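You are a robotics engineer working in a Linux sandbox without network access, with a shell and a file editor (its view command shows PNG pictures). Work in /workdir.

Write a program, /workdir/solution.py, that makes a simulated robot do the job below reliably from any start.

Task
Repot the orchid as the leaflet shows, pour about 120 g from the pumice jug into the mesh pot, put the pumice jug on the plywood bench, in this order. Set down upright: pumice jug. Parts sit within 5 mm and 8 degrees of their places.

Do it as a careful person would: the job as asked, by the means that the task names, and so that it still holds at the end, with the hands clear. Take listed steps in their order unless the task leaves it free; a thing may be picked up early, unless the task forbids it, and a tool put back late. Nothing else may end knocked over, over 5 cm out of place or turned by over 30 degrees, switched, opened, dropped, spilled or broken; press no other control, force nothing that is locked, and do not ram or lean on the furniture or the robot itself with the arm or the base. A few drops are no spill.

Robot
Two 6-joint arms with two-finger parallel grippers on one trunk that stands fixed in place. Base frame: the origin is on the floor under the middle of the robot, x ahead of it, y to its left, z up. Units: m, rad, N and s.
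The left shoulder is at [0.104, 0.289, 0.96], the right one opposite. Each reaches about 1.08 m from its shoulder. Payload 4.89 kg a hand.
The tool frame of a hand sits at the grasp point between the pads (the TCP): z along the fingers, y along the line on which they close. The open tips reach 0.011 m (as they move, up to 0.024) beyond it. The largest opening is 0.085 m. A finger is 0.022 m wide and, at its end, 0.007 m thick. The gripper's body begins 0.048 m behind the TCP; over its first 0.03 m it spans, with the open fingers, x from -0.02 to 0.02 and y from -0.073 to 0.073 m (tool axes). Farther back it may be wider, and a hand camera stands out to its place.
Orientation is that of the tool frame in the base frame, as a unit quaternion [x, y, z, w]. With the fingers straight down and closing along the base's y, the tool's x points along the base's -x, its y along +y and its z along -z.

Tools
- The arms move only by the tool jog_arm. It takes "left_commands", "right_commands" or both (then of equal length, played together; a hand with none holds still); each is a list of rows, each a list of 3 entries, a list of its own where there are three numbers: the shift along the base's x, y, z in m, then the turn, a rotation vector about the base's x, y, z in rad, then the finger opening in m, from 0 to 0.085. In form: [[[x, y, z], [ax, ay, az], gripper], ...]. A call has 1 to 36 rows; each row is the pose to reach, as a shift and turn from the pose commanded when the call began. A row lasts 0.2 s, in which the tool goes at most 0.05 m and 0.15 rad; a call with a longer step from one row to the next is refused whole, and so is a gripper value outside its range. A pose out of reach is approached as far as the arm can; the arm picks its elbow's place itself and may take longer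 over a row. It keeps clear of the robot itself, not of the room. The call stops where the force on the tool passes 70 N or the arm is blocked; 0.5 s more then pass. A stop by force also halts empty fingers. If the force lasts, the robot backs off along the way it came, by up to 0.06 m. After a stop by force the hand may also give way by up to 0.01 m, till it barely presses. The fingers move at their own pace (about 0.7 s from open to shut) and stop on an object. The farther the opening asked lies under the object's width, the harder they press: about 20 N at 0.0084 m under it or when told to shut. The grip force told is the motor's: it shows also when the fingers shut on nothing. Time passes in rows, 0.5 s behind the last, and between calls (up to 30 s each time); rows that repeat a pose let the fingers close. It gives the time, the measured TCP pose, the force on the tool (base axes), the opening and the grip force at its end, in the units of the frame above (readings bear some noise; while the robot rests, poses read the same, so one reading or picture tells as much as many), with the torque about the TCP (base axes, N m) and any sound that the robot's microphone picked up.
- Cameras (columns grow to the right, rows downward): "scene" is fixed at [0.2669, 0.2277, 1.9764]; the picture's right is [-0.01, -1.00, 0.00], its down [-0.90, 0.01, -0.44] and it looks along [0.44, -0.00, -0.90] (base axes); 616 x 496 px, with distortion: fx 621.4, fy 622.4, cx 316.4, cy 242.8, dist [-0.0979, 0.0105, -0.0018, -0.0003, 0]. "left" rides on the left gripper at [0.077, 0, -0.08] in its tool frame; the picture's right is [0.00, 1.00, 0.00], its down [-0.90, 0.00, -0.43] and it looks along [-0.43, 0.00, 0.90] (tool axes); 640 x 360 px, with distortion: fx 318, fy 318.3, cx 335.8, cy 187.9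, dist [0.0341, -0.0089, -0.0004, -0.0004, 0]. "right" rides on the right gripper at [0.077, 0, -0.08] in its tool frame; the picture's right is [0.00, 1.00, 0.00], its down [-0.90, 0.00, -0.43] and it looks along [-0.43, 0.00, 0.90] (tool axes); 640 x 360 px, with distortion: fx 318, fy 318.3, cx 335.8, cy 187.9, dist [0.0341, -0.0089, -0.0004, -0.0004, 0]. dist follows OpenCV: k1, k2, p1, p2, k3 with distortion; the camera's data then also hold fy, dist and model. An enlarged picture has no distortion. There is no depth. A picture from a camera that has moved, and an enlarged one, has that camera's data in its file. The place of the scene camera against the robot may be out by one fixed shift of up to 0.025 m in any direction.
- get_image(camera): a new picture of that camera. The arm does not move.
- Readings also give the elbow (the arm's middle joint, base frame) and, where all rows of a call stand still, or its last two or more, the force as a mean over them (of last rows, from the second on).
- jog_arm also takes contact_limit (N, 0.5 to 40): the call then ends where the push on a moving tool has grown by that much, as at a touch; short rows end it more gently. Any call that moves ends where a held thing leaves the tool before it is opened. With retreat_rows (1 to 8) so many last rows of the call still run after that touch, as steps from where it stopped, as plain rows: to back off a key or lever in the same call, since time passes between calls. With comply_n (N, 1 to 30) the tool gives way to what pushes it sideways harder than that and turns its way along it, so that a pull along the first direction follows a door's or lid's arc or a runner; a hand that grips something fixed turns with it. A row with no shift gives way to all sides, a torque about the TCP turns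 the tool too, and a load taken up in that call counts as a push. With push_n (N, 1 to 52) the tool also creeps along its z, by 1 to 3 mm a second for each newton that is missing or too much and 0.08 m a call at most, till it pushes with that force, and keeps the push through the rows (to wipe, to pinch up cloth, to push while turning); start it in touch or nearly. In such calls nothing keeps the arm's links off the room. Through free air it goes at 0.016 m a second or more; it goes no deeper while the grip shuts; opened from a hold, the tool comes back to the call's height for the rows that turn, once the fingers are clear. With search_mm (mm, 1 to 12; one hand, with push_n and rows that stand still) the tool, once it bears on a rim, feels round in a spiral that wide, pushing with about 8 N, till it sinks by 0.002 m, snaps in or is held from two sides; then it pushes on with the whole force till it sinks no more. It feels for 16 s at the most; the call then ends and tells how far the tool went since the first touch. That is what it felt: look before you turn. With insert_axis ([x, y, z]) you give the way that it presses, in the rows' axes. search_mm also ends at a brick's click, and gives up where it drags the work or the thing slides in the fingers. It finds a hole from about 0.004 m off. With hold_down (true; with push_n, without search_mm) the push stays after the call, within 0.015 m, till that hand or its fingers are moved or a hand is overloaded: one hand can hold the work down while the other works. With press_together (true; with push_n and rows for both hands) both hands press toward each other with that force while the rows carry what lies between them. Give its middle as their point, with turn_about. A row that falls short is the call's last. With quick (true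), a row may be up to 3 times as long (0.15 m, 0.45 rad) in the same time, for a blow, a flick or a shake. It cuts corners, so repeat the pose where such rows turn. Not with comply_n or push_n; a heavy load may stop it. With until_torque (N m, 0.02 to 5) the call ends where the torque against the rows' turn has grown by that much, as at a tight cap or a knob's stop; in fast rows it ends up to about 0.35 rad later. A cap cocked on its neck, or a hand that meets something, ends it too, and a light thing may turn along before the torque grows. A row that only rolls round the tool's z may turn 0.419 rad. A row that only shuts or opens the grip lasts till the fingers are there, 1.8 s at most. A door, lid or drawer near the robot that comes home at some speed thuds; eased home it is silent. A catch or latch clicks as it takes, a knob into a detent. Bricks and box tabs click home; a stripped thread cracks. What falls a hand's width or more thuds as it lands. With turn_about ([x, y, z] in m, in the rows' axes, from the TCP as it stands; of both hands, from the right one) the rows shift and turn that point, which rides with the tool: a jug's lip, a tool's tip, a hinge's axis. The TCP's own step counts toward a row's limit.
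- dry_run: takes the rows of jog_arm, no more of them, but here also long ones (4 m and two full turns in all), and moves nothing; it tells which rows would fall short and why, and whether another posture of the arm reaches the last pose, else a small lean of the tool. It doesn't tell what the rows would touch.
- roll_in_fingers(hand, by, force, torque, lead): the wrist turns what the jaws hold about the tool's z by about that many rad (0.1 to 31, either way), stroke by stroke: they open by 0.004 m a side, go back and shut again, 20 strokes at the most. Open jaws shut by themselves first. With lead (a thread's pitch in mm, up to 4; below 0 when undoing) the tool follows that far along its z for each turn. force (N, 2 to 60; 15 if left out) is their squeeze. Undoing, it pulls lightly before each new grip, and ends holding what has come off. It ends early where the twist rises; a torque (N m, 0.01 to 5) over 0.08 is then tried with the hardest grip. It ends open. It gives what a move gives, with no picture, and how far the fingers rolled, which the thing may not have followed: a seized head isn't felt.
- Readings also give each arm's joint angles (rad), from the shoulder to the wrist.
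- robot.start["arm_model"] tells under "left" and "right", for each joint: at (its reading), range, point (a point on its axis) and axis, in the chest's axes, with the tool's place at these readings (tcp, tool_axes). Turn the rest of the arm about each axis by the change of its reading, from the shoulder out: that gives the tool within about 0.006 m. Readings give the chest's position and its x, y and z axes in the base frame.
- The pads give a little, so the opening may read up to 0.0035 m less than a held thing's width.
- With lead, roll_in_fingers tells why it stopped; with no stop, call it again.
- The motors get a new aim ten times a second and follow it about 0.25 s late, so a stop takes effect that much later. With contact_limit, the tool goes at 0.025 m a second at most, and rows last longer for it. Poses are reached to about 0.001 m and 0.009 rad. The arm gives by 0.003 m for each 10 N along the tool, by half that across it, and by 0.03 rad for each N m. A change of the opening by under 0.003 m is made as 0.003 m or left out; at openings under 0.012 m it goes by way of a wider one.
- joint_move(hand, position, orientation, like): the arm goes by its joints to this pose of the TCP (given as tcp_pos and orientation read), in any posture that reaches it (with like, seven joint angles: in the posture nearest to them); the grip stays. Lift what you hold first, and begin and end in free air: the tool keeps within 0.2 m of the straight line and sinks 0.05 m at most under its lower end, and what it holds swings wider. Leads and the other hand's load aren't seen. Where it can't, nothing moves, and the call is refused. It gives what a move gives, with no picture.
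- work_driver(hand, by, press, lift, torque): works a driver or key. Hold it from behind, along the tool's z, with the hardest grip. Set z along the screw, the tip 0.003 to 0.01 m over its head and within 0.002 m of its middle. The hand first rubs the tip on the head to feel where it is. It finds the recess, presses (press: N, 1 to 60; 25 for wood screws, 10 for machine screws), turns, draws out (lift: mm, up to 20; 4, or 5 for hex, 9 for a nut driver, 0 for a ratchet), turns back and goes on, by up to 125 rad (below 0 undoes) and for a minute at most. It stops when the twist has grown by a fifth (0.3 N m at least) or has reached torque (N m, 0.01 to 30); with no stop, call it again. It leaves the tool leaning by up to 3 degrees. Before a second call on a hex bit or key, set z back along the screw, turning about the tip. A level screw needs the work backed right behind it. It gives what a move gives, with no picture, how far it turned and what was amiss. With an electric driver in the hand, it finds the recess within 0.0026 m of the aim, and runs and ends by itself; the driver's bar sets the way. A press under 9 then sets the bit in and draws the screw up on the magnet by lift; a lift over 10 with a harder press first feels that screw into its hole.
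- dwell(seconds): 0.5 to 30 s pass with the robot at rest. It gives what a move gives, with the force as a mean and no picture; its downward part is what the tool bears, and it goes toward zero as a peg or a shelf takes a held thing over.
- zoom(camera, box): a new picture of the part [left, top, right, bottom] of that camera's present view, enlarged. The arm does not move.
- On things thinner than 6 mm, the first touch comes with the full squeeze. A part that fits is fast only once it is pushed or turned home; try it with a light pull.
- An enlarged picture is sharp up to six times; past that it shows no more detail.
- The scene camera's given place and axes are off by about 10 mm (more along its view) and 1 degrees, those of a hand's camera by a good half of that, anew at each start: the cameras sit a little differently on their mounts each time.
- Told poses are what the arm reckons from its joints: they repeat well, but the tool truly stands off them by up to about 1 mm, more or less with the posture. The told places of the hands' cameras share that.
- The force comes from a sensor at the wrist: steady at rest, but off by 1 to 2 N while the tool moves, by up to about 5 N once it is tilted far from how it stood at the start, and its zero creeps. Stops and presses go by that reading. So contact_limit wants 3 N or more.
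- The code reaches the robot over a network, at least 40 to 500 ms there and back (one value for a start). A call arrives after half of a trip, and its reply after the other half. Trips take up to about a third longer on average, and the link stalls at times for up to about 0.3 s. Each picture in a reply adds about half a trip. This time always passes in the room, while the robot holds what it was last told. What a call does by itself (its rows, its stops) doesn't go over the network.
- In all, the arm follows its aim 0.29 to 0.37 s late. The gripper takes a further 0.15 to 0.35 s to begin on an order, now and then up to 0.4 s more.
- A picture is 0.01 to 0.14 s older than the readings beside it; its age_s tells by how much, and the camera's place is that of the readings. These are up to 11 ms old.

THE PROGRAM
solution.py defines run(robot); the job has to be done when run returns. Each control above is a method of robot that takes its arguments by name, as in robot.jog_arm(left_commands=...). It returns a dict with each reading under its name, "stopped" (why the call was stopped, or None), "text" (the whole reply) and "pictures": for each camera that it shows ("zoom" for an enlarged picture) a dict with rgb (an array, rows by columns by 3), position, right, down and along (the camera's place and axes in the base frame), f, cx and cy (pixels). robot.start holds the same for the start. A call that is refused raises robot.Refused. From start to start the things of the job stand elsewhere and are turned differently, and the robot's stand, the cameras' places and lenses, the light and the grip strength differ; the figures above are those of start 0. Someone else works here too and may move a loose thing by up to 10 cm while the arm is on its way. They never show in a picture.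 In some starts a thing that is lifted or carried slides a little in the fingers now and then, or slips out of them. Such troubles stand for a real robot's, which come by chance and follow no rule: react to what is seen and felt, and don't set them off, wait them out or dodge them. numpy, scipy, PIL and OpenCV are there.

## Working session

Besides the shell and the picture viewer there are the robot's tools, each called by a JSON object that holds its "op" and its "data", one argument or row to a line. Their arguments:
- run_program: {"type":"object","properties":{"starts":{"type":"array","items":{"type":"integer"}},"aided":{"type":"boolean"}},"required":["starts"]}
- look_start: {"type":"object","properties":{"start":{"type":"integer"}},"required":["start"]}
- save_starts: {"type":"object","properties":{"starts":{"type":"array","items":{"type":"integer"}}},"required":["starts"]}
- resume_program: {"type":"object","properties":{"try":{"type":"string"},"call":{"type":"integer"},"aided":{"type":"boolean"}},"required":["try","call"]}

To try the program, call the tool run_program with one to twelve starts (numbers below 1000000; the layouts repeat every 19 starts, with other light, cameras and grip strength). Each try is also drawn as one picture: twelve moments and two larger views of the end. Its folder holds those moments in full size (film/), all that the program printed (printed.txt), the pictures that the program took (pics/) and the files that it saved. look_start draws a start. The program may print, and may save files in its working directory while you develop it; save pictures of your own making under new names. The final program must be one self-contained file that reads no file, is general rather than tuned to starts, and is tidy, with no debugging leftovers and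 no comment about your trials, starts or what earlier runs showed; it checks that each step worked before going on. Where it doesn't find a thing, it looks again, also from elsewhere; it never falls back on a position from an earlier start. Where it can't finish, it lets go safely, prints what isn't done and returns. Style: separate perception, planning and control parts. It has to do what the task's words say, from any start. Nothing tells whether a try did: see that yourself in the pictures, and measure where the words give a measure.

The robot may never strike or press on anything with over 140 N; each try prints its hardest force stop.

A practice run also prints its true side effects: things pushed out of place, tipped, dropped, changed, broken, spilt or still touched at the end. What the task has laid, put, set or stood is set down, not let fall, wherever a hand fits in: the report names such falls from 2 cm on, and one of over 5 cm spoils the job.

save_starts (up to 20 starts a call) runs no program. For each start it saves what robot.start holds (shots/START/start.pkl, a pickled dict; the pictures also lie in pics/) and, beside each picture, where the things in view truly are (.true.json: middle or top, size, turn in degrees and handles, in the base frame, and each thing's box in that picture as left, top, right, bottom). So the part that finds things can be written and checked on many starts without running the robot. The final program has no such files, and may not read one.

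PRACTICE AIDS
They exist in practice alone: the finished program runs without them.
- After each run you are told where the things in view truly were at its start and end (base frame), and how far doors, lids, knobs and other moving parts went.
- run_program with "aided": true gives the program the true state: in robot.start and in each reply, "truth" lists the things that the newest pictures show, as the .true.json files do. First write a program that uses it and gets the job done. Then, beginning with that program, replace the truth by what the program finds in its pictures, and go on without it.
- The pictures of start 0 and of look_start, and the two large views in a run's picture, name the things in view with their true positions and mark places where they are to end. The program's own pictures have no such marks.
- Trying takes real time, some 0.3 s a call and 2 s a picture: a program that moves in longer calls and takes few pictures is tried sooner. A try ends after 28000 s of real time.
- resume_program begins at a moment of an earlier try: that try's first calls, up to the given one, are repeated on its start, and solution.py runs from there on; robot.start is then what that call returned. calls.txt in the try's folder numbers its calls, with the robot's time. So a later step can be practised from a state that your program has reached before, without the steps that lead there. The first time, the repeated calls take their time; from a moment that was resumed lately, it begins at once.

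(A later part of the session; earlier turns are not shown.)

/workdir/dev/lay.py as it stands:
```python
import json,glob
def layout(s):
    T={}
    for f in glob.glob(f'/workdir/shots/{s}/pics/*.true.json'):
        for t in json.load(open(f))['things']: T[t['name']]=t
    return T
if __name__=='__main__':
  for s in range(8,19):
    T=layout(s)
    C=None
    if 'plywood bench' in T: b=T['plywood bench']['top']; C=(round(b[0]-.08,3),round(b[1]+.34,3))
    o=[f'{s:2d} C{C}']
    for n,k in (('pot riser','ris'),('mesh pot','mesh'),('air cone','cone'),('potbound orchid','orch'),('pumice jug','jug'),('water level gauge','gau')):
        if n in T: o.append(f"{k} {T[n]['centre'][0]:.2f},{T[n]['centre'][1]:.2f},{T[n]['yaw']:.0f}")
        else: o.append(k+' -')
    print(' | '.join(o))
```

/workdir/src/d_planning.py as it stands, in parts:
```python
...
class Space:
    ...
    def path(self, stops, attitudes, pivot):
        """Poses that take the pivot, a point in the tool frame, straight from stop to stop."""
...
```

```bash
cd /workdir; cat src/e_control.py src/f_job.py dev/world0.py dev/aided.py
```

```text
# ======================================================================================
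# Control
# ======================================================================================

class Arm:
    """One arm with its gripper and camera. Rows count from the pose last commanded, so that is kept here."""

    def __init__(self, robot, side):
        self.robot, self.side = robot, side
        self.kinematics = Kinematics(robot.start, side)
        self.reading = robot.start
        self.aim, self.opening = self.pose(), 0.085
        self.mount = np.zeros(6)
        self.finder = self.picture()
        self.camera = inv(self.pose()) @ self.finder.told

    def pose(self):
        swing = Rotation.from_quat(self.reading[f"{self.side}_orientation"]).as_rotvec()
        return rigid(self.reading[f"{self.side}_tcp_pos"], swing)

    def width(self):
        return self.reading[f"{self.side}_grip_width"]

    def play(self, poses, **options):
        """One row for each pose; False if the arm was stopped or fell short."""
        for first in range(0, len(poses), 36):
            batch = poses[first:first + 36]
            rows = [[(spot(pose) - spot(self.aim)).tolist(), rotvec(self.aim, pose).tolist(),
                     self.opening] for pose in batch]
            self.reading = self.robot.jog_arm(**{f"{self.side}_commands": rows}, **options)
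            self.aim = batch[-1]
            if self.reading["stopped"] or norm(spot(self.pose()) - spot(self.aim)) > 0.006:
                self.aim = self.pose()
                return False
        return True

    def follow(self, poses, step=0.04, **options):
        return self.play(resample([self.aim, *poses], step, 4.8) + [poses[-1]], **options)

    def feel(self, poses, step=0.005):
        """Follows the poses slowly; False if it touched something on the way."""
        return self.follow(poses, step, contact_limit=4)

    def grip(self, opening):
        self.opening = opening
        self.play([self.aim] * 3)

    def picture(self):
        return View(self.robot.get_image(camera=self.side)["pictures"][self.side], self.mount)

    def close_up(self, points):
        """An enlarged picture that takes in the points."""
        self.finder.pose = self.pose() @ self.camera
        pixels, size = self.finder.project(points), np.array(self.finder.rgb.shape[1::-1])
        half = size * np.clip(((np.ptp(pixels, axis=0) + 36) / size).max(), 1 / 5, 1) / 2
        middle = np.clip((pixels.min(0) + pixels.max(0)) / 2, half, size - half)
        box = np.r_[middle - half, middle + half].astype(int).tolist()
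        return View(self.robot.zoom(camera=self.side, box=box)["pictures"]["zoom"], self.mount)


# ======================================================================================
# The job
# ======================================================================================

PARKED = at([0.45, -0.45, 1.2]) @ DOWN
SURVEY = [at(place, yaw) @ DOWN for place, yaw in (
    ([0.5, 0.3, 1.22], 0), ([0.76, 0.27, 1.16], 15), ([0.76, 0.03, 1.14], -20), ([0.52, 0.0, 1.22], -10))]
# Views for measuring the camera's mount: what to look at, heading, slant and spin.
CALIBRATION = ((RISER, 0, 10, 0), (RISER, 70, 35, 0), (RISER, -70, 35, 0), (RISER, -20, 30, -110),
               (COVER, 0, 45, 0), (COVER, 0, 20, 70))
# Views for measuring a thing: distance, and the heading and slant of each.
LOOKS = {COVER: (0.28, (0, 20)), RISER: (0.26, (0, 12)), MESH: (0.24, (0, 20)), CONE: (0.24, (0, 15)),
         ORCHID: (0.34, (45, 35), (-30, 35)), CANE: (0.28, (45, 40), (-30, 40)),
         GAUGE: (0.2, (30, 40), (-35, 40)), TAG: (0.2, (30, 40), (-35, 40)), JUG: (0.28, (0, 20))}


class Job:
    def __init__(self, robot):
        self.robot = robot
        self.arm, self.helper = Arm(robot, "left"), Arm(robot, "right")
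        self.places = {}
        self.bench, self.clutter = None, None

    def space(self, arm, *without):
        clouds = [apply(pose, part.surface) for part, pose in self.places.items() if part not in without]
        return Space(arm.kinematics, self.bench, clouds + [self.clutter])

    def seat(self, part):
        host, place = SEATS[part]
        return self.places[host] @ place

    def travel(self, arm, way):
        if not arm.follow([*way[::2], way[-1]]):
            raise Failed(f"stopped on the way {arm.reading['stopped']} {spot(arm.pose())} {spot(way[-1])}")

    def view(self, part, distance, heading, slant, spin=0):
        arm, space = self.arm, self.space(self.arm)
        points = apply(self.places[part], part.surface)
        target = (points.min(0) + points.max(0)) / 2
        blockers = self.space(arm, part, COVER, MESH, HOLDER, OLD_POT, RISER, CONE)
        for pose in viewpoints(space, blockers, arm.camera, target, distance, heading, slant, spin):
            way = space.route(arm.aim, pose, max(arm.opening, 0.01))
            if way is not None:
                self.travel(arm, way)
                arm.grip(0.085)
                return arm.close_up(points)
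        raise Failed(f"no way to look at the {part.name}")

    def look(self, part):
        distance, *sides = LOOKS[part]
        self.measure(part, [self.view(part, distance, *side) for side in sides], "look")

    def choose(self, part, goals, style):
        """The cheapest transfer that the hand can get to and carry out, with the way to it."""
        space, whole = self.space(self.arm, part), self.space(self.arm)
        for plan in islice(plan_transfers(space, style, self.places[part], goals, style.grasps, style.lift, style.entry), 20):
            if space.route(plan.lift[-1], plan.entry[0], style.held[1], load_points(part, plan.held),
                           spot(plan.held)) is not None:
                way = whole.route(self.arm.aim, plan.approach[0], style.opening)
                if way is not None:
                    return plan, way
        return None

    def holds(self, part):
        return part.held[0] <= self.arm.width() <= part.held[1]

    def take(self, part, goals, style=None):
        arm, style = self.arm, style or part
        choice = self.choose(part, goals, style)
        if choice is None and part is MESH:
            choice = self.choose(part, [(goals[0][0] @ turn(Z, a), abs(a) / 100) for a in (30, -30, 60, -60, 100, -100)], style)
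        elif choice is None and part is CONE:
            choice = self.choose(part, [(at(p), c) for p, c in sorted(free_places(self.space(arm, part), part, self.bench * [1, 0, 1] + [0.15, 0.1, 0]), key=lambda r: r[1])[:3]], style)
        if choice is None:
            raise Failed(f"no way to move the {part.name}")
        plan, way = choice
        arm.opening = style.opening
        self.travel(arm, way)
        before = self.places[part]
        self.measure(part, [arm.close_up(apply(before, part.surface))], "near")
        shift = self.places[part] @ inv(before)
        if norm(spot(self.places[part]) - spot(before)) > 0.004:
            log("MOVED", part.name, spot(self.places[part]) - spot(before))
            return self.take(part, goals, style)
        if not arm.feel(shift @ plan.approach):
            raise Failed("touched on the way in")
        arm.grip(style.squeeze)
        if not self.holds(style):
            self.measure(part, [arm.picture()], "lost")
            raise Failed(f"gripped {part.name} {arm.width()}")
        if not arm.follow(shift @ plan.lift, 0.01) or not self.holds(style):
            self.measure(part, [arm.picture()], "lost")
            raise Failed(f"lost {part.name} lifting {arm.reading['stopped']} {spot(arm.pose()) - spot(plan.lift[0])}")
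        self.in_hand(part, plan.held, "lifted")
        return plan

    def carry(self, part, held, pose):
        arm = self.arm
        way = self.space(arm, part).route(arm.aim, pose, arm.width() + 0.002, load_points(part, held), spot(held))
        if way is None:
            raise Failed("no way to carry")
        self.travel(arm, way)
        self.in_hand(part, held, "carried")

    def put(self, part, plan, style=None):
        arm, style = self.arm, style or part
        self.carry(part, plan.held, plan.entry[0])
        seat = plan.entry[-1]
        if arm.feel([*plan.entry[:-1], at(0.005 * Z) @ seat]):
            arm.feel([at(-0.008 * Z) @ seat], 0.001)
        self.in_hand(part, plan.held, f"seated {(spot(arm.pose()) - spot(seat)) * 1000}")
        arm.grip(style.release)
        arm.follow(plan.retreat, 0.01)
        self.places[part] = plan.goal
        self.verify(part)

    def fetch_jug(self):
        space = self.space(self.arm, JUG)
        grasps = pouring_grasps(space, self.places[MESH])
        style = replace(JUG_BY_HANDLE, grasps=grasps)
        if plan_end(space, style, grasps, self.places[JUG], style.lift, style.opening)[0].min() > 1:
            self.put(JUG, self.take(JUG, jug_stations(space, self.places[JUG], grasps)[:8]))
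            self.look(JUG)
        return self.take(JUG, [(self.places[JUG], 0)], style)

    def run(self):
        self.helper.follow([PARKED])
        views = []
        for pose in SURVEY:
            self.arm.follow([pose])
            views.append(self.arm.picture())
        self.read_bench(views)
        self.calibrate([(part, self.view(part, 0.26, *side)) for part, *side in CALIBRATION])
        for part in SEATS:
            for attempt in range(3):
                self.look(part)
                error = inv(self.seat(part)) @ self.places[part]
                if norm(spot(error)) < 0.005 and abs(wrap(yaw_of(error), part.period)) < 7.6:
                    break
                near = norm(spot(error)) < 0.02
                style = replace(part, lift=0.004, entry=0.004) if near else part
                self.put(part, self.take(part, [(self.seat(part), 0)], style), style)
        self.look(JUG)
        plan = self.fetch_jug()
        self.pour(plan)
        self.put(JUG, plan, JUG_BY_HANDLE)


def run(robot):
    try:
        Job(robot).run()
    except Failed as failure:
        print("Not done:", failure)
import sys,json,glob,pickle,time
sys.path.insert(0,'/workdir/dev')
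from lay import layout
np.set_printoptions(precision=3,suppress=True,linewidth=200)
TRUTH={RISER:'pot riser',MESH:'mesh pot',CONE:'air cone',ORCHID:'potbound orchid',CANE:'green cane',GAUGE:'water level gauge',TAG:'yellow name tag',JUG:'pumice jug'}
def true_pose(part,t):
    c=np.array(t['centre']); c[2]=t['foot_top_z'][0]; y=t['yaw']
    if part is JUG: c=c-0.019*toward(y)
    if part is ORCHID: c=c+0.0043*toward(y)-0.004*Z
    if part is MESH: y+=90
    if part is TAG: y-=90
    return at(c,y)
def true_world(T):
    W={p:true_pose(p,T[n]) for p,n in TRUTH.items() if n in T}
    g=spot(W[GAUGE]); C=np.array([round(g[0]+0.145,2),round(g[1]-0.14-0.001,2)+0.001,0.74])
    W[COVER]=at(C); W[HOLDER]=at(C+[-0.145,0.14,0])
    if ORCHID in W: W[OLD_POT]=at(np.r_[spot(W[ORCHID])[:2],0.74])
    return W,np.array([C[0]-0.265,C[1]+0.374,0.74]),block(C+[-0.2,-0.7,0],C+[0.1,-0.385,0.125],0.01)

def log(*a):
    with open('log.txt','a') as f: print(*a,file=f)
_n=[0]
def _save(job,kind,name,views,**more):
    _n[0]+=1
    pack=[dict(png=cv2.imencode('.png',v.rgb)[1],told=v.told,focal=v.focal,centre=v.centre,lens=v.lens) for v in views]
    pickle.dump(dict(kind=kind,name=name,views=pack,places={p.name:P for p,P in job.places.items()},truth=dict(_T),tool=job.arm.pose(),width=job.arm.width(),**more),open(f'd{_n[0]:03d}_{kind}_{name.replace(" ","")}.pkl','wb'))
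_T={}
def _truth(job):
    T={t['name']:t for t in job.robot.get_image(camera='left')['truth']}; _T.update(T); return T
_pic=Arm.picture
def _picture(arm):
    r=arm.robot.get_image(camera=arm.side); _T.update({t['name']:t for t in r['truth']}); return View(r['pictures'][arm.side],arm.mount)
Arm.picture=_picture
def _read_bench(job,views):
    job.places,job.bench,job.clutter=true_world(_T); _save(job,'survey','all',views)
def _calibrate(job,pairs): _save(job,'calib','all',[v for p,v in pairs],parts=[p.name for p,v in pairs])
def _measure(job,part,views,kind):
    T=_truth(job); _save(job,kind,part.name,views)
    for p,n in TRUTH.items():
        if n in T:
            P=true_pose(p,T[n])
            if norm(spot(P)-spot(job.places[p]))>0.008: log('   (differs',p.name,(spot(P)-spot(job.places[p]))*1000,'yaw',round(wrap(yaw_of(P)-yaw_of(job.places[p]))),'tilt',T[n]['tilt'],'t',round(job.arm.reading['time']),'at',kind,part.name,')')
            if p is part:
                if p is CANE and P[2,3]<0.75:
                    hole=spot(job.places[HOLDER])+[0,0.05,0.02]; d=np.array(T[n]['centre'])-hole; d/=norm(d); P=rigid(np.array(T[n]['centre'])-0.1*d,np.cross(Z,d))
                job.places[p]=P
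    t=T.get('glazed cover pot')
    if t and norm(np.array(t['centre'][:2])-spot(job.places[COVER])[:2])>0.004: log('   (differs cover',t['centre'],spot(job.places[COVER]))
def _err(part,t,E):
    P=true_pose(part,t)
    if part is CANE: return ((np.array(t['centre'])-apply(E,0.1*Z))*1000).round(1),'tilt',t['tilt']
    return ((spot(P)-spot(E))*1000).round(1),'yaw',round(wrap(yaw_of(P)-yaw_of(E),part.period)),'tilt',t['tilt']
def _in_hand(job,part,held,tag):
    _T.pop(TRUTH[part],None); views=[job.arm.picture()]
    if 'seated' not in tag: views.append(job.arm.close_up(apply(job.arm.pose()@held,part.surface))); _save(job,tag,part.name,views,held=held)
    t=_T.get(TRUTH[part])
    if t: log('  ',part.name,tag,'w',job.arm.width(),'err',*_err(part,t,job.arm.pose()@held),'t',round(job.arm.reading['time']))
def _verify(job,part):
    T=_truth(job); t=T.get(TRUTH[part]); E=job.places[part]
    if t: log(part.name,'PLACED err',*_err(part,t,E),'t',round(job.arm.reading['time']))
def _pour(job,plan): pass
Job.read_bench,Job.calibrate,Job.measure,Job.in_hand,Job.verify,Job.pour=_read_bench,_calibrate,_measure,_in_hand,_verify,_pour
```

```bash
cd /workdir; cat dev/vis0.py dev/ba1.py dev/gauge0.py dev/lib1.py dev/lay.py dev/resume.py dev/x1.py dev/x2.py mont.py; cat runs/029_start114/calls.txt | cut -c1-150 | tail -22; ls runs/029_start117; cat runs/029_start117/log.txt
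```

```text
import numpy as np, cv2, pickle
from scipy.spatial.transform import Rotation as Rot
from scipy.optimize import least_squares
from scipy.ndimage import map_coordinates
np.set_printoptions(precision=4, suppress=True, linewidth=200)
class View:
    def __init__(s, d, rgb, mount=None):
        s.rgb=rgb; s.p0=np.array(d['position'],float)
        U,_,Vt=np.linalg.svd(np.column_stack([d['right'],d['down'],d['along']])); s.R0=U@Vt
        s.f=np.array([d['f'],d.get('fy',d['f'])]); s.c=np.array([d['cx'],d['cy']]); s.dist=np.array(d.get('dist',[0]*5),float)
        s.d=d; s.set(np.zeros(6) if mount is None else mount)
    def set(s, m):
        s.p=s.p0+s.R0@m[:3]; s.R=s.R0@Rot.from_rotvec(m[3:]).as_matrix(); return s
    def project(s,P):
        q=(np.asarray(P,float)-s.p)@s.R; x=q[...,0]/q[...,2]; y=q[...,1]/q[...,2]
        k1,k2,p1,p2,k3=s.dist; r2=x*x+y*y; g=1+r2*(k1+r2*(k2+r2*k3))
        return np.stack([x*g+2*p1*x*y+p2*(r2+2*x*x), y*g+p1*(r2+2*y*y)+2*p2*x*y],-1)*s.f+s.c
    def ray(s,uv):
        K=np.array([[s.f[0],0,s.c[0]],[0,s.f[1],s.c[1]],[0,0,1]])
        xy=cv2.undistortPoints(np.array(uv,float).reshape(-1,1,2),K,s.dist).reshape(-1,2)
        d=np.c_[xy,np.ones(len(xy))]@s.R.T
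        return (d/np.linalg.norm(d,axis=1,keepdims=True)).reshape(np.shape(uv)[:-1]+(3,))
    def onz(s,uv,z):
        d=s.ray(uv); return s.p+d*((z-s.p[2])/d[...,2])[...,None]
    def plane(s,o,ex,ey,half,res):
        a=np.arange(-half[0],half[0]+res/2,res); b=np.arange(-half[1],half[1]+res/2,res)
        P=np.array(o)+a[None,:,None]*np.array(ex)+b[:,None,None]*np.array(ey)
        uv=s.project(P).astype(np.float32)
        return cv2.remap(s.rgb,uv[...,0],uv[...,1],cv2.INTER_CUBIC)
def load(n,m=None):
    return View(pickle.load(open(n+'.pkl','rb')), cv2.imread(n+'.png')[...,::-1].copy(), m)
def grid(im,half,res,step=0.01):
    im=np.ascontiguousarray(im[...,::-1]); ov=im.copy(); H,W=im.shape[:2]
    for k in range(-50,51):
        x=int(round((k*step+half[0])/res)); y=int(round((k*step+half[1])/res)); col=(0,0,255) if k==0 else (255,255,0) if k%5==0 else (255,255,255)
        cv2.line(ov,(x,0),(x,H),col,1); cv2.line(ov,(0,y),(W,y),col,1)
    return cv2.addWeighted(im,0.7,ov,0.3,0)
def tri(views,uvs):
    A=np.zeros((3,3)); b=np.zeros(3)
    for v,uv in zip(views,uvs):
        d=v.ray(np.array(uv,float)); M=np.eye(3)-np.outer(d,d); A+=M; b+=M@v.p
    return np.linalg.solve(A,b)
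def edges(v,P,T,pol,reach):
    uv=v.project(P); t=v.project(P+T*1e-4)-uv; t/=np.linalg.norm(t,axis=1,keepdims=True); n=np.c_[t[:,1],-t[:,0]]
    L=max(2.5,reach*v.f[0]/np.mean((P-v.p)@v.R[:,2])); s=np.arange(-L-1,L+1.01,0.5)
    if not hasattr(v,'sm'): v.sm=cv2.GaussianBlur(v.rgb.astype(np.float32),(0,0),0.8)
    prof=0
    for a in (-2,-1,0,1,2):
        q=(uv[:,None]+n[:,None]*s[None,:,None]+a*t[:,None]).astype(np.float32)
        prof=prof+cv2.remap(v.sm,q[...,0],q[...,1],cv2.INTER_CUBIC,borderMode=cv2.BORDER_REPLICATE)/5
    g=prof[:,2:]-prof[:,:-2]; s=s[1:-1]
    e=np.where(pol[:,None]==0,np.linalg.norm(g,axis=2)/1.7,pol[:,None]*g.mean(2))
    k=np.argmax(e[:,1:-1],1)+1; i=np.arange(len(P)); a,b,c=e[i,k-1],e[i,k],e[i,k+1]
    H,W=v.rgb.shape[:2]
    ok=(b>=a)&(b>=c)&(b>3)&(uv[:,0]>4)&(uv[:,0]<W-5)&(uv[:,1]>4)&(uv[:,1]<H-5)
    off=s[k]+0.25*(a-c)/np.minimum(a-2*b+c,-1e-6)
    return uv+n*off[:,None],n,ok
def circ(x,y,z,r,n=90):
    a=np.linspace(0,2*np.pi,n,endpoint=False)
    return np.c_[x+r*np.cos(a),y+r*np.sin(a),np.full(n,z)],np.c_[-np.sin(a),np.cos(a),0*a]
def rect(x,y,z,ang,a,b,n=10):
    u=np.array([np.cos(ang),np.sin(ang),0]); w=np.array([-u[1],u[0],0]); c=np.array([x,y,z]); s=np.linspace(-.8,.8,n)[:,None]
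    return np.r_[c+u*a+w*b*s,c+w*b-u*a*s,c-u*a-w*b*s,c-w*b+u*a*s],np.repeat([w,-u,-w,u],n,0)
import sys; sys.path[:0]=['/workdir/dev','/workdir']
from vis0 import *
d='runs/004_start10/'
P=dict(rx=.616,ry=.078,rz=.76,rR=.047,rr=.043,rh=.008,mx=.823,my=.034,mz=.845,mR=.0657,mr=.0597,cx=.78,cy=.211,cz=.856,cR=.0745,
 t1r=.047,t1a=np.pi,t1z=.845,t1R=.0074,t1i=.0048,t2r=.047,t2a=np.pi/3,t2z=.845,t2R=.0098,t2i=.0075,sr=.047,sa=-np.pi/3,sz=.845,sA=.0045,sB=.0135,sa2=.0025,sb2=.011,fz=.746,fr=.05)
names=list(P); x=np.r_[np.load('/tmp/m10.npy'),list(P.values())]
def model(x):
    p=type('o',(),dict(zip(names,x[6:])))
    def at(r,a): return p.mx+r*np.cos(a),p.my+r*np.sin(a)
    M=dict(riser=[(circ(p.rx,p.ry,p.rz,p.rR),0),(circ(p.rx,p.ry,p.rz,p.rr),1),(circ(p.rx,p.ry,p.rz,p.rh,30),-1)],
     cover=[(circ(p.cx,p.cy,p.cz,p.cR),0),(circ(p.cx,p.cy,p.fz,p.fr),0)],
     mesh=[(circ(p.mx,p.my,p.mz,p.mR),0),(circ(p.mx,p.my,p.mz,p.mr),1),(circ(*at(p.t1r,p.t1a),p.t1z,p.t1R,30),-1),(circ(*at(p.t1r,p.t1a),p.t1z,p.t1i,30),1),
       (circ(*at(p.t2r,p.t2a),p.t2z,p.t2R,30),-1),(circ(*at(p.t2r,p.t2a),p.t2z,p.t2i,30),1),(rect(*at(p.sr,p.sa),p.sz,p.sa,p.sA,p.sB),-1),(rect(*at(p.sr,p.sa),p.sz,p.sa,p.sa2,p.sb2),1)])
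    return {k:(np.concatenate([c[0][0] for c in v]),np.concatenate([c[0][1] for c in v]),np.concatenate([np.full(len(c[0][0]),-c[1]) for c in v])) for k,v in M.items()}
V=[(nm,load(d+f'cal{k}_{nm}')) for k in range(8) for nm in ('riser','mesh','cover')]
for reach in (.002,.0015,.001,.001):
    M=model(x); E=[edges(v.set(x[:6]),*M[nm],reach) for nm,v in V]
    def res(x,split=False):
        M=model(x); o=[(np.sum((v.set(x[:6]).project(M[nm][0])-e[0])*e[1],1)*np.mean((M[nm][0]-v.p)@v.R[:,2])/v.f[0]*1000)[e[2]] for (nm,v),e in zip(V,E)]
        return o if split else np.concatenate(o)
    x=least_squares(res,x,loss='cauchy',f_scale=0.3,x_scale=0.001).x
    print(x[:6]*1000,np.median(abs(res(x))),len(res(x)))
print({n:round(float(v*1000),2) for n,v in zip(names,x[6:])})
print([round(float(np.median(abs(r))),2) for r in res(x,True)])
np.save('/tmp/m10b.npy',x[:6])
import sys; sys.path[:0]=['/workdir/dev','/workdir']
from vis0 import *
import time
def rimfit(v,P):
    res=0.0005; im=cv2.GaussianBlur(v.plane(P,[1,0,0],[0,1,0],(0.06,0.06),res).astype(np.float32),(0,0),1.0)
    gx=cv2.Sobel(im,cv2.CV_32F,1,0)/8; gy=cv2.Sobel(im,cv2.CV_32F,0,1)/8
    best=None; a=np.linspace(0,2*np.pi,72,endpoint=False)
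    n=im.shape[0]//2
    for r in np.arange(0.040,0.0441,0.0005):
        S=0
        for t in a:
          for k in (1,39/42):
            x=int(round(n+k*r/res*np.cos(t))); y=int(round(n+k*r/res*np.sin(t))); m=28
            g=gx[y-m:y+m+1,x-m:x+m+1]*np.cos(t)+gy[y-m:y+m+1,x-m:x+m+1]*np.sin(t)
            S=S+np.minimum(np.linalg.norm(g,axis=2),3)
        k=np.unravel_index(S.argmax(),S.shape)
        if best is None or S.max()>best[0]: best=(S.max(),r,(k[1]-m)*res,(k[0]-m)*res)
    c=P+[best[2],best[3],0]; c=v.p+(c-v.p)*0.042/best[1]
    for reach in (0.0015,0.001):
        two=lambda x:[np.concatenate(z) for z in zip(circ(*x,0.042),circ(*x,0.039))]
        Pp,T=two(c); e=edges(v,Pp,T,np.zeros(180),reach)
        o=least_squares(lambda x:np.sum((v.project(two(x)[0])-e[0])*e[1],1)[e[2]],c,loss='cauchy',f_scale=0.5,x_scale=0.001); c=o.x
    return c,np.median(abs(o.fun))
def level(V,Cs):
    res=0.0006; a=np.arange(-0.036,0.0361,res); X,Y=np.meshgrid(a,a); hs=np.arange(-0.125,-0.02,0.001); cost=[]
    G=[cv2.cvtColor(v.rgb,cv2.COLOR_RGB2GRAY).astype(np.float32) for v in V]
    G=[np.log(cv2.GaussianBlur(g,(0,0),1.0)+10) for g in G]; G=[g-cv2.GaussianBlur(g,(0,0),8) for g in G]
    for h in hs:
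        ims=[]
        for v,c,g in zip(V,Cs,G):
            uv=v.project(np.dstack([X,Y,X*0+h])+c).astype(np.float32); ims.append(cv2.remap(g,uv[...,0],uv[...,1],cv2.INTER_LINEAR))
        ims=np.array(ims); m=ims.mean(0); B=lambda z:cv2.GaussianBlur(z,(0,0),4)
        cost.append(B(ims.var(0))/(B(m*m)-B(m)**2+1e-4))
    cost=np.array(cost); H=hs[cost.argmin(0)]; M=np.hypot(X,Y)<0.033
    return H,M,cost.min(0)
if __name__=='__main__':
  import glob; ims=[]
  for f in sorted(glob.glob(sys.argv[1]+'/g*.pkl'),key=lambda s:(len(s),s)):
    D=pickle.load(open(f,'rb')); V=[View(c,c['rgb']) for c,P in D]; t=time.time()
    F=[rimfit(v,P) for v,(c,P) in zip(V,D)]; H,M,cm=level(V,[c for c,e in F])
    print(f[-7:],' '.join(str(((c-P)*1000).round(1)) for (c,e),(_,P) in zip(F,D)),'res %.2f'%F[0][1],'h %.1f %.1f'%(125+H[M].mean()*1000,125+np.median(H[M])*1000),'cost %.2f'%np.median(cm[M]),'%.1fs'%(time.time()-t))
    ims.append(cv2.applyColorMap(((H+0.125)*2400*M).clip(0,255).astype(np.uint8),cv2.COLORMAP_JET))
  cv2.imwrite('/tmp/a.png',np.hstack(ims))
import numpy as np, cv2, pickle, time
from scipy.spatial.transform import Rotation as Rot
np.set_printoptions(precision=4, suppress=True, linewidth=200)
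DOWN = np.array([[-1.,0,0],[0,1,0],[0,0,-1]])
def Rz(d): return Rot.from_euler('z', d, degrees=True).as_matrix()
def Ry(d): return Rot.from_euler('y', d, degrees=True).as_matrix()
def Rx(d): return Rot.from_euler('x', d, degrees=True).as_matrix()
def u(a): return np.array([np.cos(np.radians(a)), np.sin(np.radians(a)), 0])
Z = np.array([0,0,1.])
def rv(R): return Rot.from_matrix(R).as_rotvec()
def ex(v): return Rot.from_rotvec(v).as_matrix()
class A:
    def __init__(s, robot, h='left'):
        s.r=robot; s.h=h; s.last=robot.start; s.g=min(.085,s.last[h+'_grip_width']); s.aim=s.pose()
        if s.last[h+'_finger_force']>5: s.g=0
    def pose(s): return np.array(s.last[s.h+'_tcp_pos']), Rot.from_quat(s.last[s.h+'_orientation']).as_matrix()
    def jog(s, poses, **kw):
        for i in range(0,len(poses),36):
            ch=poses[i:i+36]; p0,R0=s.aim
            s.last=s.r.jog_arm(**{s.h+'_commands':[[(p-p0).tolist(),rv(R@R0.T).tolist(),float(s.g)] for p,R in ch]},**kw); s.aim=ch[-1]
            if s.last['stopped'] or np.linalg.norm(s.pose()[0]-s.aim[0])>0.006:
                print('STOP',s.last['stopped'] and s.last['stopped'][:60],s.pose()[0],s.aim[0]); s.aim=s.pose(); return False
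        return True
    def go(s,p,R=None,g=None,step=.045,turn=.14,hold=1,**kw):
        if g is not None: s.g=g
        p0,R0=s.aim; R=R0 if R is None else R; p=np.array(p,float); w=rv(R@R0.T)
        n=max(1,int(np.ceil(max(np.linalg.norm(p-p0)/step,np.linalg.norm(w)/turn))))
        return s.jog([(p0+(p-p0)*k/n,ex(w*k/n)@R0) for k in range(1,n+1)]+[(p,R)]*hold,**kw)
    def grip(s,g): s.g=g; s.jog([s.aim]*3)
    def F(s,t=1):
        s.last=s.r.dwell(seconds=t); return np.array(s.last[s.h+'_mean force'])
    def truth(s,name):
        for cam in ('scene','left'):
            for t in s.r.get_image(camera=cam)['truth']:
                if t['name']==name: return t
    def shot(s,name,P,half,cam='scene'):
        c=s.r.get_image(camera=cam)['pictures'][cam]
        d=np.array(P)-c['position']; z=d@c['along']; x=c['cx']+c['f']*(d@c['right'])/z; y=c['cy']+c['f']*(d@c['down'])/z
        H,W=c['rgb'].shape[:2]; hh=min(max(half*c['f']/z,H/12),H/2); hw=hh*W/H; x=np.clip(x,hw,W-hw); y=np.clip(y,hh,H-hh)
        cv2.imwrite(name+'.png',s.r.zoom(camera=cam,box=[int(x-hw),int(y-hh),int(x+hw),int(y+hh)])['pictures']['zoom']['rgb'][...,::-1])
def look(P, eye, up):
    al=np.array(P,float)-eye; al/=np.linalg.norm(al); dn=-np.array(up,float); dn-=al*(dn@al); dn/=np.linalg.norm(dn); rt=np.cross(dn,al)
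    a=np.radians(25.6); M=np.column_stack([[0,1,0],[-np.cos(a),0,-np.sin(a)],[-np.sin(a),0,np.cos(a)]])
    R=np.column_stack([rt,dn,al])@M.T
    return np.array(eye)-R@[0.077,0,-0.08], R
import json,glob
def layout(s):
    T={}
    for f in glob.glob(f'/workdir/shots/{s}/pics/*.true.json'):
        for t in json.load(open(f))['things']: T[t['name']]=t
    return T
if __name__=='__main__':
  for s in range(8,19):
    T=layout(s)
    C=None
    if 'plywood bench' in T: b=T['plywood bench']['top']; C=(round(b[0]-.08,3),round(b[1]+.34,3))
    o=[f'{s:2d} C{C}']
    for n,k in (('pot riser','ris'),('mesh pot','mesh'),('air cone','cone'),('potbound orchid','orch'),('pumice jug','jug'),('water level gauge','gau')):
        if n in T: o.append(f"{k} {T[n]['centre'][0]:.2f},{T[n]['centre'][1]:.2f},{T[n]['yaw']:.0f}")
        else: o.append(k+' -')
    print(' | '.join(o))

def shot(robot,name,P,half,cam='scene'):
    c=robot.get_image(camera=cam)['pictures'][cam]
    d=np.array(P)-c['position']; z=d@c['along']; x=c['cx']+c['f']*(d@c['right'])/z; y=c['cy']+c['f']*(d@c['down'])/z
    H,W=c['rgb'].shape[:2]; hh=min(max(half*c['f']/z,H/12),H/2); hw=hh*W/H; x=np.clip(x,hw,W-hw); y=np.clip(y,hh,H-hh)
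    cv2.imwrite(name+'.png',robot.zoom(camera=cam,box=[int(x-hw),int(y-hh),int(x+hw),int(y+hh)])['pictures']['zoom']['rgb'][...,::-1])
def resumed(robot):
    if 'arm_model' not in robot.start: robot.start['arm_model']=ARM_MODEL
    job=Job(robot)
    if robot.start['left_finger_force']>5: job.arm.opening=0.0
    else: job.arm.opening=min(0.085,robot.start['left_grip_width'])
    return job
def look_pose(P, eye, up):
    al=np.array(P,float)-eye; al/=np.linalg.norm(al); dn=-np.array(up,float); dn-=al*(dn@al); dn/=np.linalg.norm(dn); rt=np.cross(dn,al)
    a=np.radians(25.6); M=np.column_stack([[0,1,0],[-np.cos(a),0,-np.sin(a)],[-np.sin(a),0,np.cos(a)]])
    T=np.eye(4); T[:3,:3]=np.column_stack([rt,dn,al])@M.T; T[:3,3]=np.array(eye)-T[:3,:3]@[0.077,0,-0.08]; return T
ARM_MODEL={'left': {'at': [0.01257, 0.13736, 0.0, 1.43169, 1.56853, 1.57045, 0.01292], 'range': [[-2.96706, 2.96706], [-1.65806, 1.95477], [0.0, 0.0], [0.03491, 2.86234], [-1.15192, 4.76475], [-2.96706, 2.96706], [-3.05433, 3.05433]], 'point': [[0.06, 0.42, 0.0], [0.0583, 0.282, 0.0], [0.0583, 0.282, 0.0], [0.1181, 0.4123, 0.421], [0.51, 0.4074, 0.4217], [0.5085, 0.2804, 0.4217], [0.6084, 0.2791, 0.3216]], 'axis': [[0.0, 0.0, -1.0], [0.0125, 0.9999, 0.0], [0.0, 0.0, 0.0], [0.0125, 0.9999, 0.0], [-0.0125, -0.9999, 0.0], [0.9999, -0.0125, -0.0005], [0.0006, 0.0004, 1.0]], 'slides': [False, False, False, False, False, False, False], 'tcp': [0.6083, 0.279, 0.1796], 'tool_axes': [[-1.0, -0.0004, 0.0006], [-0.0004, 1.0, -0.0004], [-0.0006, -0.0004, -1.0]]}, 'right': {'at': [0.16877, 0.00925, 0.0, 1.39853, 1.40813, 1.57149, 0.17017], 'range': [[-2.96706, 2.96706], [-1.65806, 1.95477], [0.0, 0.0], [0.03491, 2.86234], [-1.15192, 4.76475], [-2.96706, 2.96706], [-3.05433, 3.05433]], 'point': [[0.06, -0.42, 0.0], [0.0368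, -0.284, 0.0], [0.0368, -0.284, 0.0], [0.0627, -0.4124, 0.425], [0.444, -0.3474, 0.4885], [0.4227, -0.2222, 0.4885], [0.5213, -0.2055, 0.3886]], 'axis': [[0.0, 0.0, 1.0], [-0.168, 0.9858, 0.0], [0.0, 0.0, 0.0], [-0.168, 0.9858, 0.0], [0.168, -0.9858, 0.0], [-0.9858, -0.168, -0.0003], [0.0004, -0.0007, -1.0]], 'slides': [False, False, False, False, False, False, False], 'tcp': [0.5214, -0.2056, 0.2465], 'tool_axes': [[-1.0, 0.0014, -0.0004], [0.0014, 1.0, -0.0007], [0.0004, -0.0007, -1.0]]}}

def run(robot):
    job=resumed(robot); a=job.arm; pot=at([0.78,0.161,0.768])
    tool=min((g.tool for g in JUG_BY_HANDLE.grasps),key=lambda t:norm(tipped(pot,70)@t-a.aim))
    job.helper.follow([at([0.5,-0.2,1.2])@DOWN,look_pose(spot(pot)+[-0.04,0,0.1],spot(pot)+[-0.08,-0.25,0.27],-Z)]); a.follow([tipped(pot,80)@tool])
    roll=0;k=0
    for t in (80,85,88,90,92,94,96,98,100,100,100,100):
        for r in (ROLL,-ROLL):
            a.play([tipped(pot,t,x)@tool for x in np.linspace(roll,r,11)[1:]]); roll=r
        shot(robot,f'p{k:02d}',spot(pot)+[-0.04,0,0.11],0.075,'right'); k+=1
    a.follow([tipped(pot,t)@tool for t in (100,80,60,45)])
    shot(robot,f'p{k:02d}',spot(pot)+[-0.02,0,0.1],0.075,'right')
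    a.follow([at([-0.1,0,0.05])@a.aim])
    job.helper.follow([look_pose(spot(pot)+[-0.0,0,0.1],spot(pot)+[-0.14,-0.08,0.36],-X)]); shot(robot,'q',spot(pot)+[0,0,0.1],0.08,'right')

def run(robot):
    job=resumed(robot); a=job.arm; pot=at([0.78,0.161,0.768])
    tool=min((g.tool for g in JUG_BY_HANDLE.grasps),key=lambda t:norm((tipped(pot,45)@t-a.aim)[:3,:3]))
    pot=at([0.66,0.05,0.76])
    a.follow([tipped(pot,t)@tool for t in (45,60,80,100,120,135,135,135,135,135,100,45)])
import sys, cv2, numpy as np
def mont(files, out, cols=3, scale=1.0):
    ims=[cv2.imread(f) if isinstance(f,str) else f for f in files]
    if scale!=1: ims=[cv2.resize(i,None,fx=scale,fy=scale,interpolation=cv2.INTER_AREA if scale<1 else cv2.INTER_CUBIC) for i in ims]
    h=max(i.shape[0] for i in ims); w=max(i.shape[1] for i in ims)
    rows=(len(ims)+cols-1)//cols
    M=np.zeros((rows*h,cols*w,3),np.uint8)
    for k,i in enumerate(ims):
        M[k//cols*h:k//cols*h+i.shape[0],k%cols*w:k%cols*w+i.shape[1]]=i
    cv2.imwrite(out,M)
if __name__=='__main__':
    mont(sys.argv[4:],sys.argv[1],int(sys.argv[2]),float(sys.argv[3]))
21 36.4 s zoom
22 41.8 s jog_arm
23 43.1 s jog_arm
24 43.2 s zoom
25 51.3 s jog_arm
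26 52.2 s jog_arm
27 53.5 s jog_arm
28 53.6 s zoom
29 58.7 s jog_arm
30 60.0 s jog_arm
31 60.1 s zoom
32 66.4 s jog_arm
33 67.7 s jog_arm
34 67.8 s zoom
35 68.0 s get_image
36 73.2 s jog_arm
37 73.3 s zoom
38 73.5 s get_image
39 77.0 s jog_arm
40 78.7 s jog_arm
41 78.8 s get_image
42 78.9 s get_image
calls.txt
d001_survey_all.pkl
d002_calib_all.pkl
d003_look_riser.pkl
d004_near_riser.pkl
d005_near_riser.pkl
d006_lifted_riser.pkl
d007_carried_riser.pkl
d008_look_riser.pkl
d009_look_meshpot.pkl
d010_near_meshpot.pkl
d011_lifted_meshpot.pkl
d012_carried_meshpot.pkl
d013_look_meshpot.pkl
d014_look_aircone.pkl
d015_near_aircone.pkl
d016_lifted_aircone.pkl
d017_carried_aircone.pkl
d018_look_aircone.pkl
d019_near_aircone.pkl
d020_lifted_aircone.pkl
d021_carried_aircone.pkl
d022_look_aircone.pkl
d023_look_orchid.pkl
d024_near_orchid.pkl
d025_lifted_orchid.pkl
d026_carried_orchid.pkl
d027_look_orchid.pkl
d028_look_cane.pkl
d029_near_cane.pkl
d030_lifted_cane.pkl
d031_carried_cane.pkl
d032_look_cane.pkl
d033_look_gauge.pkl
d034_near_gauge.pkl
d035_lifted_gauge.pkl
d036_carried_gauge.pkl
d037_look_gauge.pkl
d038_look_nametag.pkl
d039_near_nametag.pkl
d040_lifted_nametag.pkl
d041_carried_nametag.pkl
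d042_look_nametag.pkl
d043_look_pumicejug.pkl
d044_near_pumicejug.pkl
d045_lifted_pumicejug.pkl
d046_carried_pumicejug.pkl
d047_look_pumicejug.pkl
d048_near_pumicejug.pkl
d049_lifted_pumicejug.pkl
d050_carried_pumicejug.pkl
film
film.png
log.txt
pics
printed.txt
solution.py
   (differs riser [53.  9.  0.] yaw -3 tilt 0 t 68 at near riser )
MOVED riser [0.053 0.009 0.   ]
   riser lifted w 0.0027 err [ 0.  -0.3 -1. ] yaw 0 tilt 0 t 79
   riser carried w 0.0027 err [ 0.3 -0.1 -1.1] yaw 0 tilt 0 t 83
   riser seated [ 0.641 -0.516  0.565] w 0.0027 err [ 0.3 -0.5 -0.6] yaw 0 tilt 0 t 92
riser PLACED err [ 1. -1.  0.] yaw 0 tilt 0 t 97
   mesh pot lifted w 0.0048 err [-0.3  2.1  0.7] yaw 2 tilt 0 t 122
   mesh pot carried w 0.0048 err [ 0.5 -1.3 -0.2] yaw 2 tilt 0 t 135
   mesh pot seated [-0.21   1.008 -0.565] w 0.0048 err [ 0.5 -0.9  0.4] yaw 2 tilt 0 t 144
mesh pot PLACED err [0. 0. 0.] yaw 2 tilt 0 t 148
   air cone lifted w 0.0228 err [ 0.3  0.4 -0.6] yaw 0 tilt 0 t 186
   air cone carried w 0.0228 err [-0.1  0.5 -0.7] yaw 0 tilt 0 t 193
   air cone seated [-0.138 -0.738  0.487] w 0.0228 err [ 0.2 -0.4 -0.5] yaw 0 tilt 0 t 202
air cone PLACED err [ 0. -1.  0.] yaw 0 tilt 0 t 206
   air cone lifted w 0.0228 err [ 0.1 -0.2 -0. ] yaw 0 tilt 0 t 236
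   air cone carried w 0.0228 err [-0.2 -0.2  0.3] yaw 0 tilt 0 t 242
   air cone seated [-0.1  0.2 -0.1] w 0.0228 err [-0.1  0.8  0.1] yaw 0 tilt 0 t 251
air cone PLACED err [0. 1. 0.] yaw 0 tilt 0 t 256
   orchid lifted w 0.0268 err [-0.1 -0.8  0.2] yaw 0 tilt 0 t 294
   orchid carried w 0.0268 err [-0.1 -0.4 -0.2] yaw 0 tilt 0 t 298
   orchid seated [ 0.077 -0.209  0.6  ] w 0.0268 err [-0.3 -0.6  0.4] yaw 0 tilt 0 t 306
orchid PLACED err [ 0.2 -0.3  1. ] yaw 0 tilt 0 t 312
   cane lifted w 0.0068 err [ 0.1 -0.1 -0.1] tilt 2 t 361
   cane carried w 0.0068 err [0.1 0.1 0.5] tilt 0 t 366
   cane seated [-0.471 -0.24   0.1  ] w 0.0068 err [ 0.3 -0.6 -0.1] tilt 0 t 374
cane PLACED err [-2.   0.4  0. ] tilt 2 t 378
   gauge lifted w 0.012 err [-0.  -0.1  0. ] yaw 0 tilt 0 t 432
   gauge carried w 0.012 err [-0.4  0.1  0.3] yaw 0 tilt 0 t 437
   gauge seated [ 0.23   0.338 -0.403] w 0.012 err [-0.4  0.3  0.4] yaw 0 tilt 0 t 445
gauge PLACED err [-0.3 -0.6 -0. ] yaw 0 tilt 0 t 449
   name tag lifted w 0.002 err [-0.1  0.6  0.4] yaw 0 tilt 0 t 491
   name tag carried w 0.002 err [-0.2  0.1  0.2] yaw 0 tilt 0 t 497
   name tag seated [0.393 0.219 0.05 ] w 0.002 err [-0.5  0.3 -0.1] yaw 0 tilt 0 t 503
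name tag PLACED err [ 1.  -0.6  0. ] yaw 0 tilt 2 t 507
   pumice jug lifted w 0.0052 err [-0.6  1.3 -1.8] yaw -2 tilt 1 t 540
   pumice jug carried w 0.0052 err [-1.2 -1.3 -2.2] yaw -2 tilt 1 t 548
   pumice jug seated [-0.401 -0.078  1.3  ] w 0.0052 err [-1.1 -0.8 -1.2] yaw -2 tilt 1 t 553
pumice jug PLACED err [-2.8 -1.1  0. ] yaw -2 tilt 0 t 557
   pumice jug lifted w 0.0104 err [ 0.3  0.3 -0.2] yaw 0 tilt 0 t 581
   pumice jug carried w 0.0104 err [0.2 0.2 0.3] yaw 0 tilt 0 t 584
   pumice jug seated [ 0.011  0.034 -0.7  ] w 0.0104 err [-0.2  0.4  0.2] yaw 0 tilt 0 t 590
pumice jug PLACED err [0. 0. 0.] yaw 0 tilt 0 t 594
```

```bash
cd /workdir; cat > dev/dat.py <<'E'
import pickle,glob,sys,cv2,numpy as np
sys.path.insert(0,'/workdir')
def load(path):
    d=pickle.load(open(path,'rb')); 
    for v in d['views']: v['rgb']=cv2.imdecode(v['png'],1)
    return d
def sheet(ims,out,cols=3,w=640):
    ims=[cv2.resize(i,(w,int(w*9/16)),interpolation=cv2.INTER_AREA) for i in ims]
    while len(ims)%cols: ims.append(np.zeros_like(ims[0]))
    cv2.imwrite(out,np.vstack([np.hstack(ims[i:i+cols]) for i in range(0,len(ims),cols)])[...,::-1])
E
python3 - <<'E'
import sys; sys.path.insert(0,'/workdir/dev')
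from dat import *
ims=[]
for f in sorted(glob.glob('runs/029_start114/d00[345]*')):
    d=load(f); print(f,d['truth']['pot riser']['centre'],[v['rgb'].shape for v in d['views']],[v['focal'] for v in d['views']]); ims+=[v['rgb'] for v in d['views']]
sheet(ims,'pics/t.png',3,500)
E
```

```text
runs/029_start114/d003_look_riser.pkl [0.803, 0.106, 0.75] [(358, 640, 3)] [array([742.5, 742.5])]
runs/029_start114/d004_near_riser.pkl [0.803, 0.106, 0.75] [(358, 640, 3)] [array([565.5, 565.5])]
runs/029_start114/d005_lost_riser.pkl [0.704, 0.12, 0.75] [(360, 640, 3)] [array([318. , 318.3])]
```

View /workdir/pics/t.png

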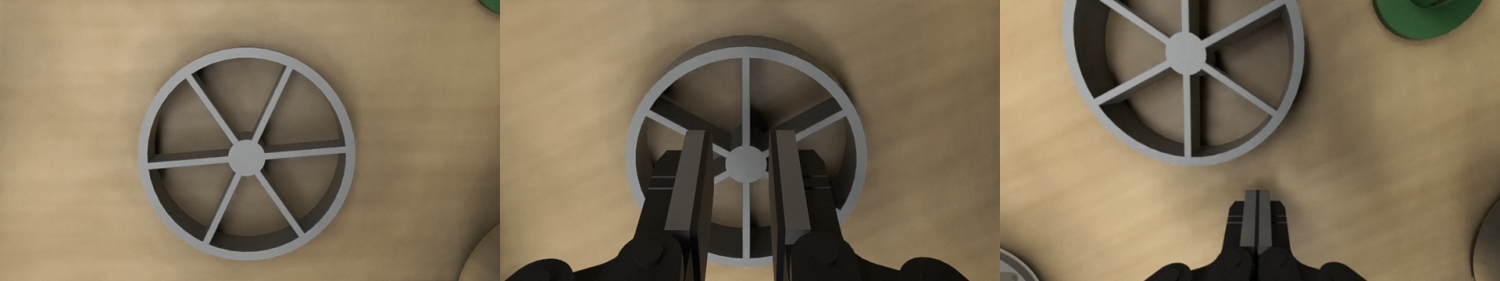

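```bash
cd /workdir; python3 - <<'E'
import sys; sys.path.insert(0,'/workdir/dev')
from dat import *
def S(fs,out,cols=4,w=480):
    ims=[]
    for f in fs:
        d=load(f)
        for v in d['views']:
            im=v['rgb'].copy(); cv2.putText(im,f.split('/')[-1][1:-4],(5,25),0,0.9,(255,0,0),2); ims.append(im)
    sheet(ims,out,cols,w)
F=sorted(glob.glob('runs/029_start117/d*.pkl'))
S(F[:2]+F[5:8],'pics/t1.png')
S(F[8:22],'pics/t2.png',4,440)
S(F[22:37],'pics/t3.png',5,400)
S(F[37:],'pics/t4.png',5,400)
E
```

```text
(no output)
```

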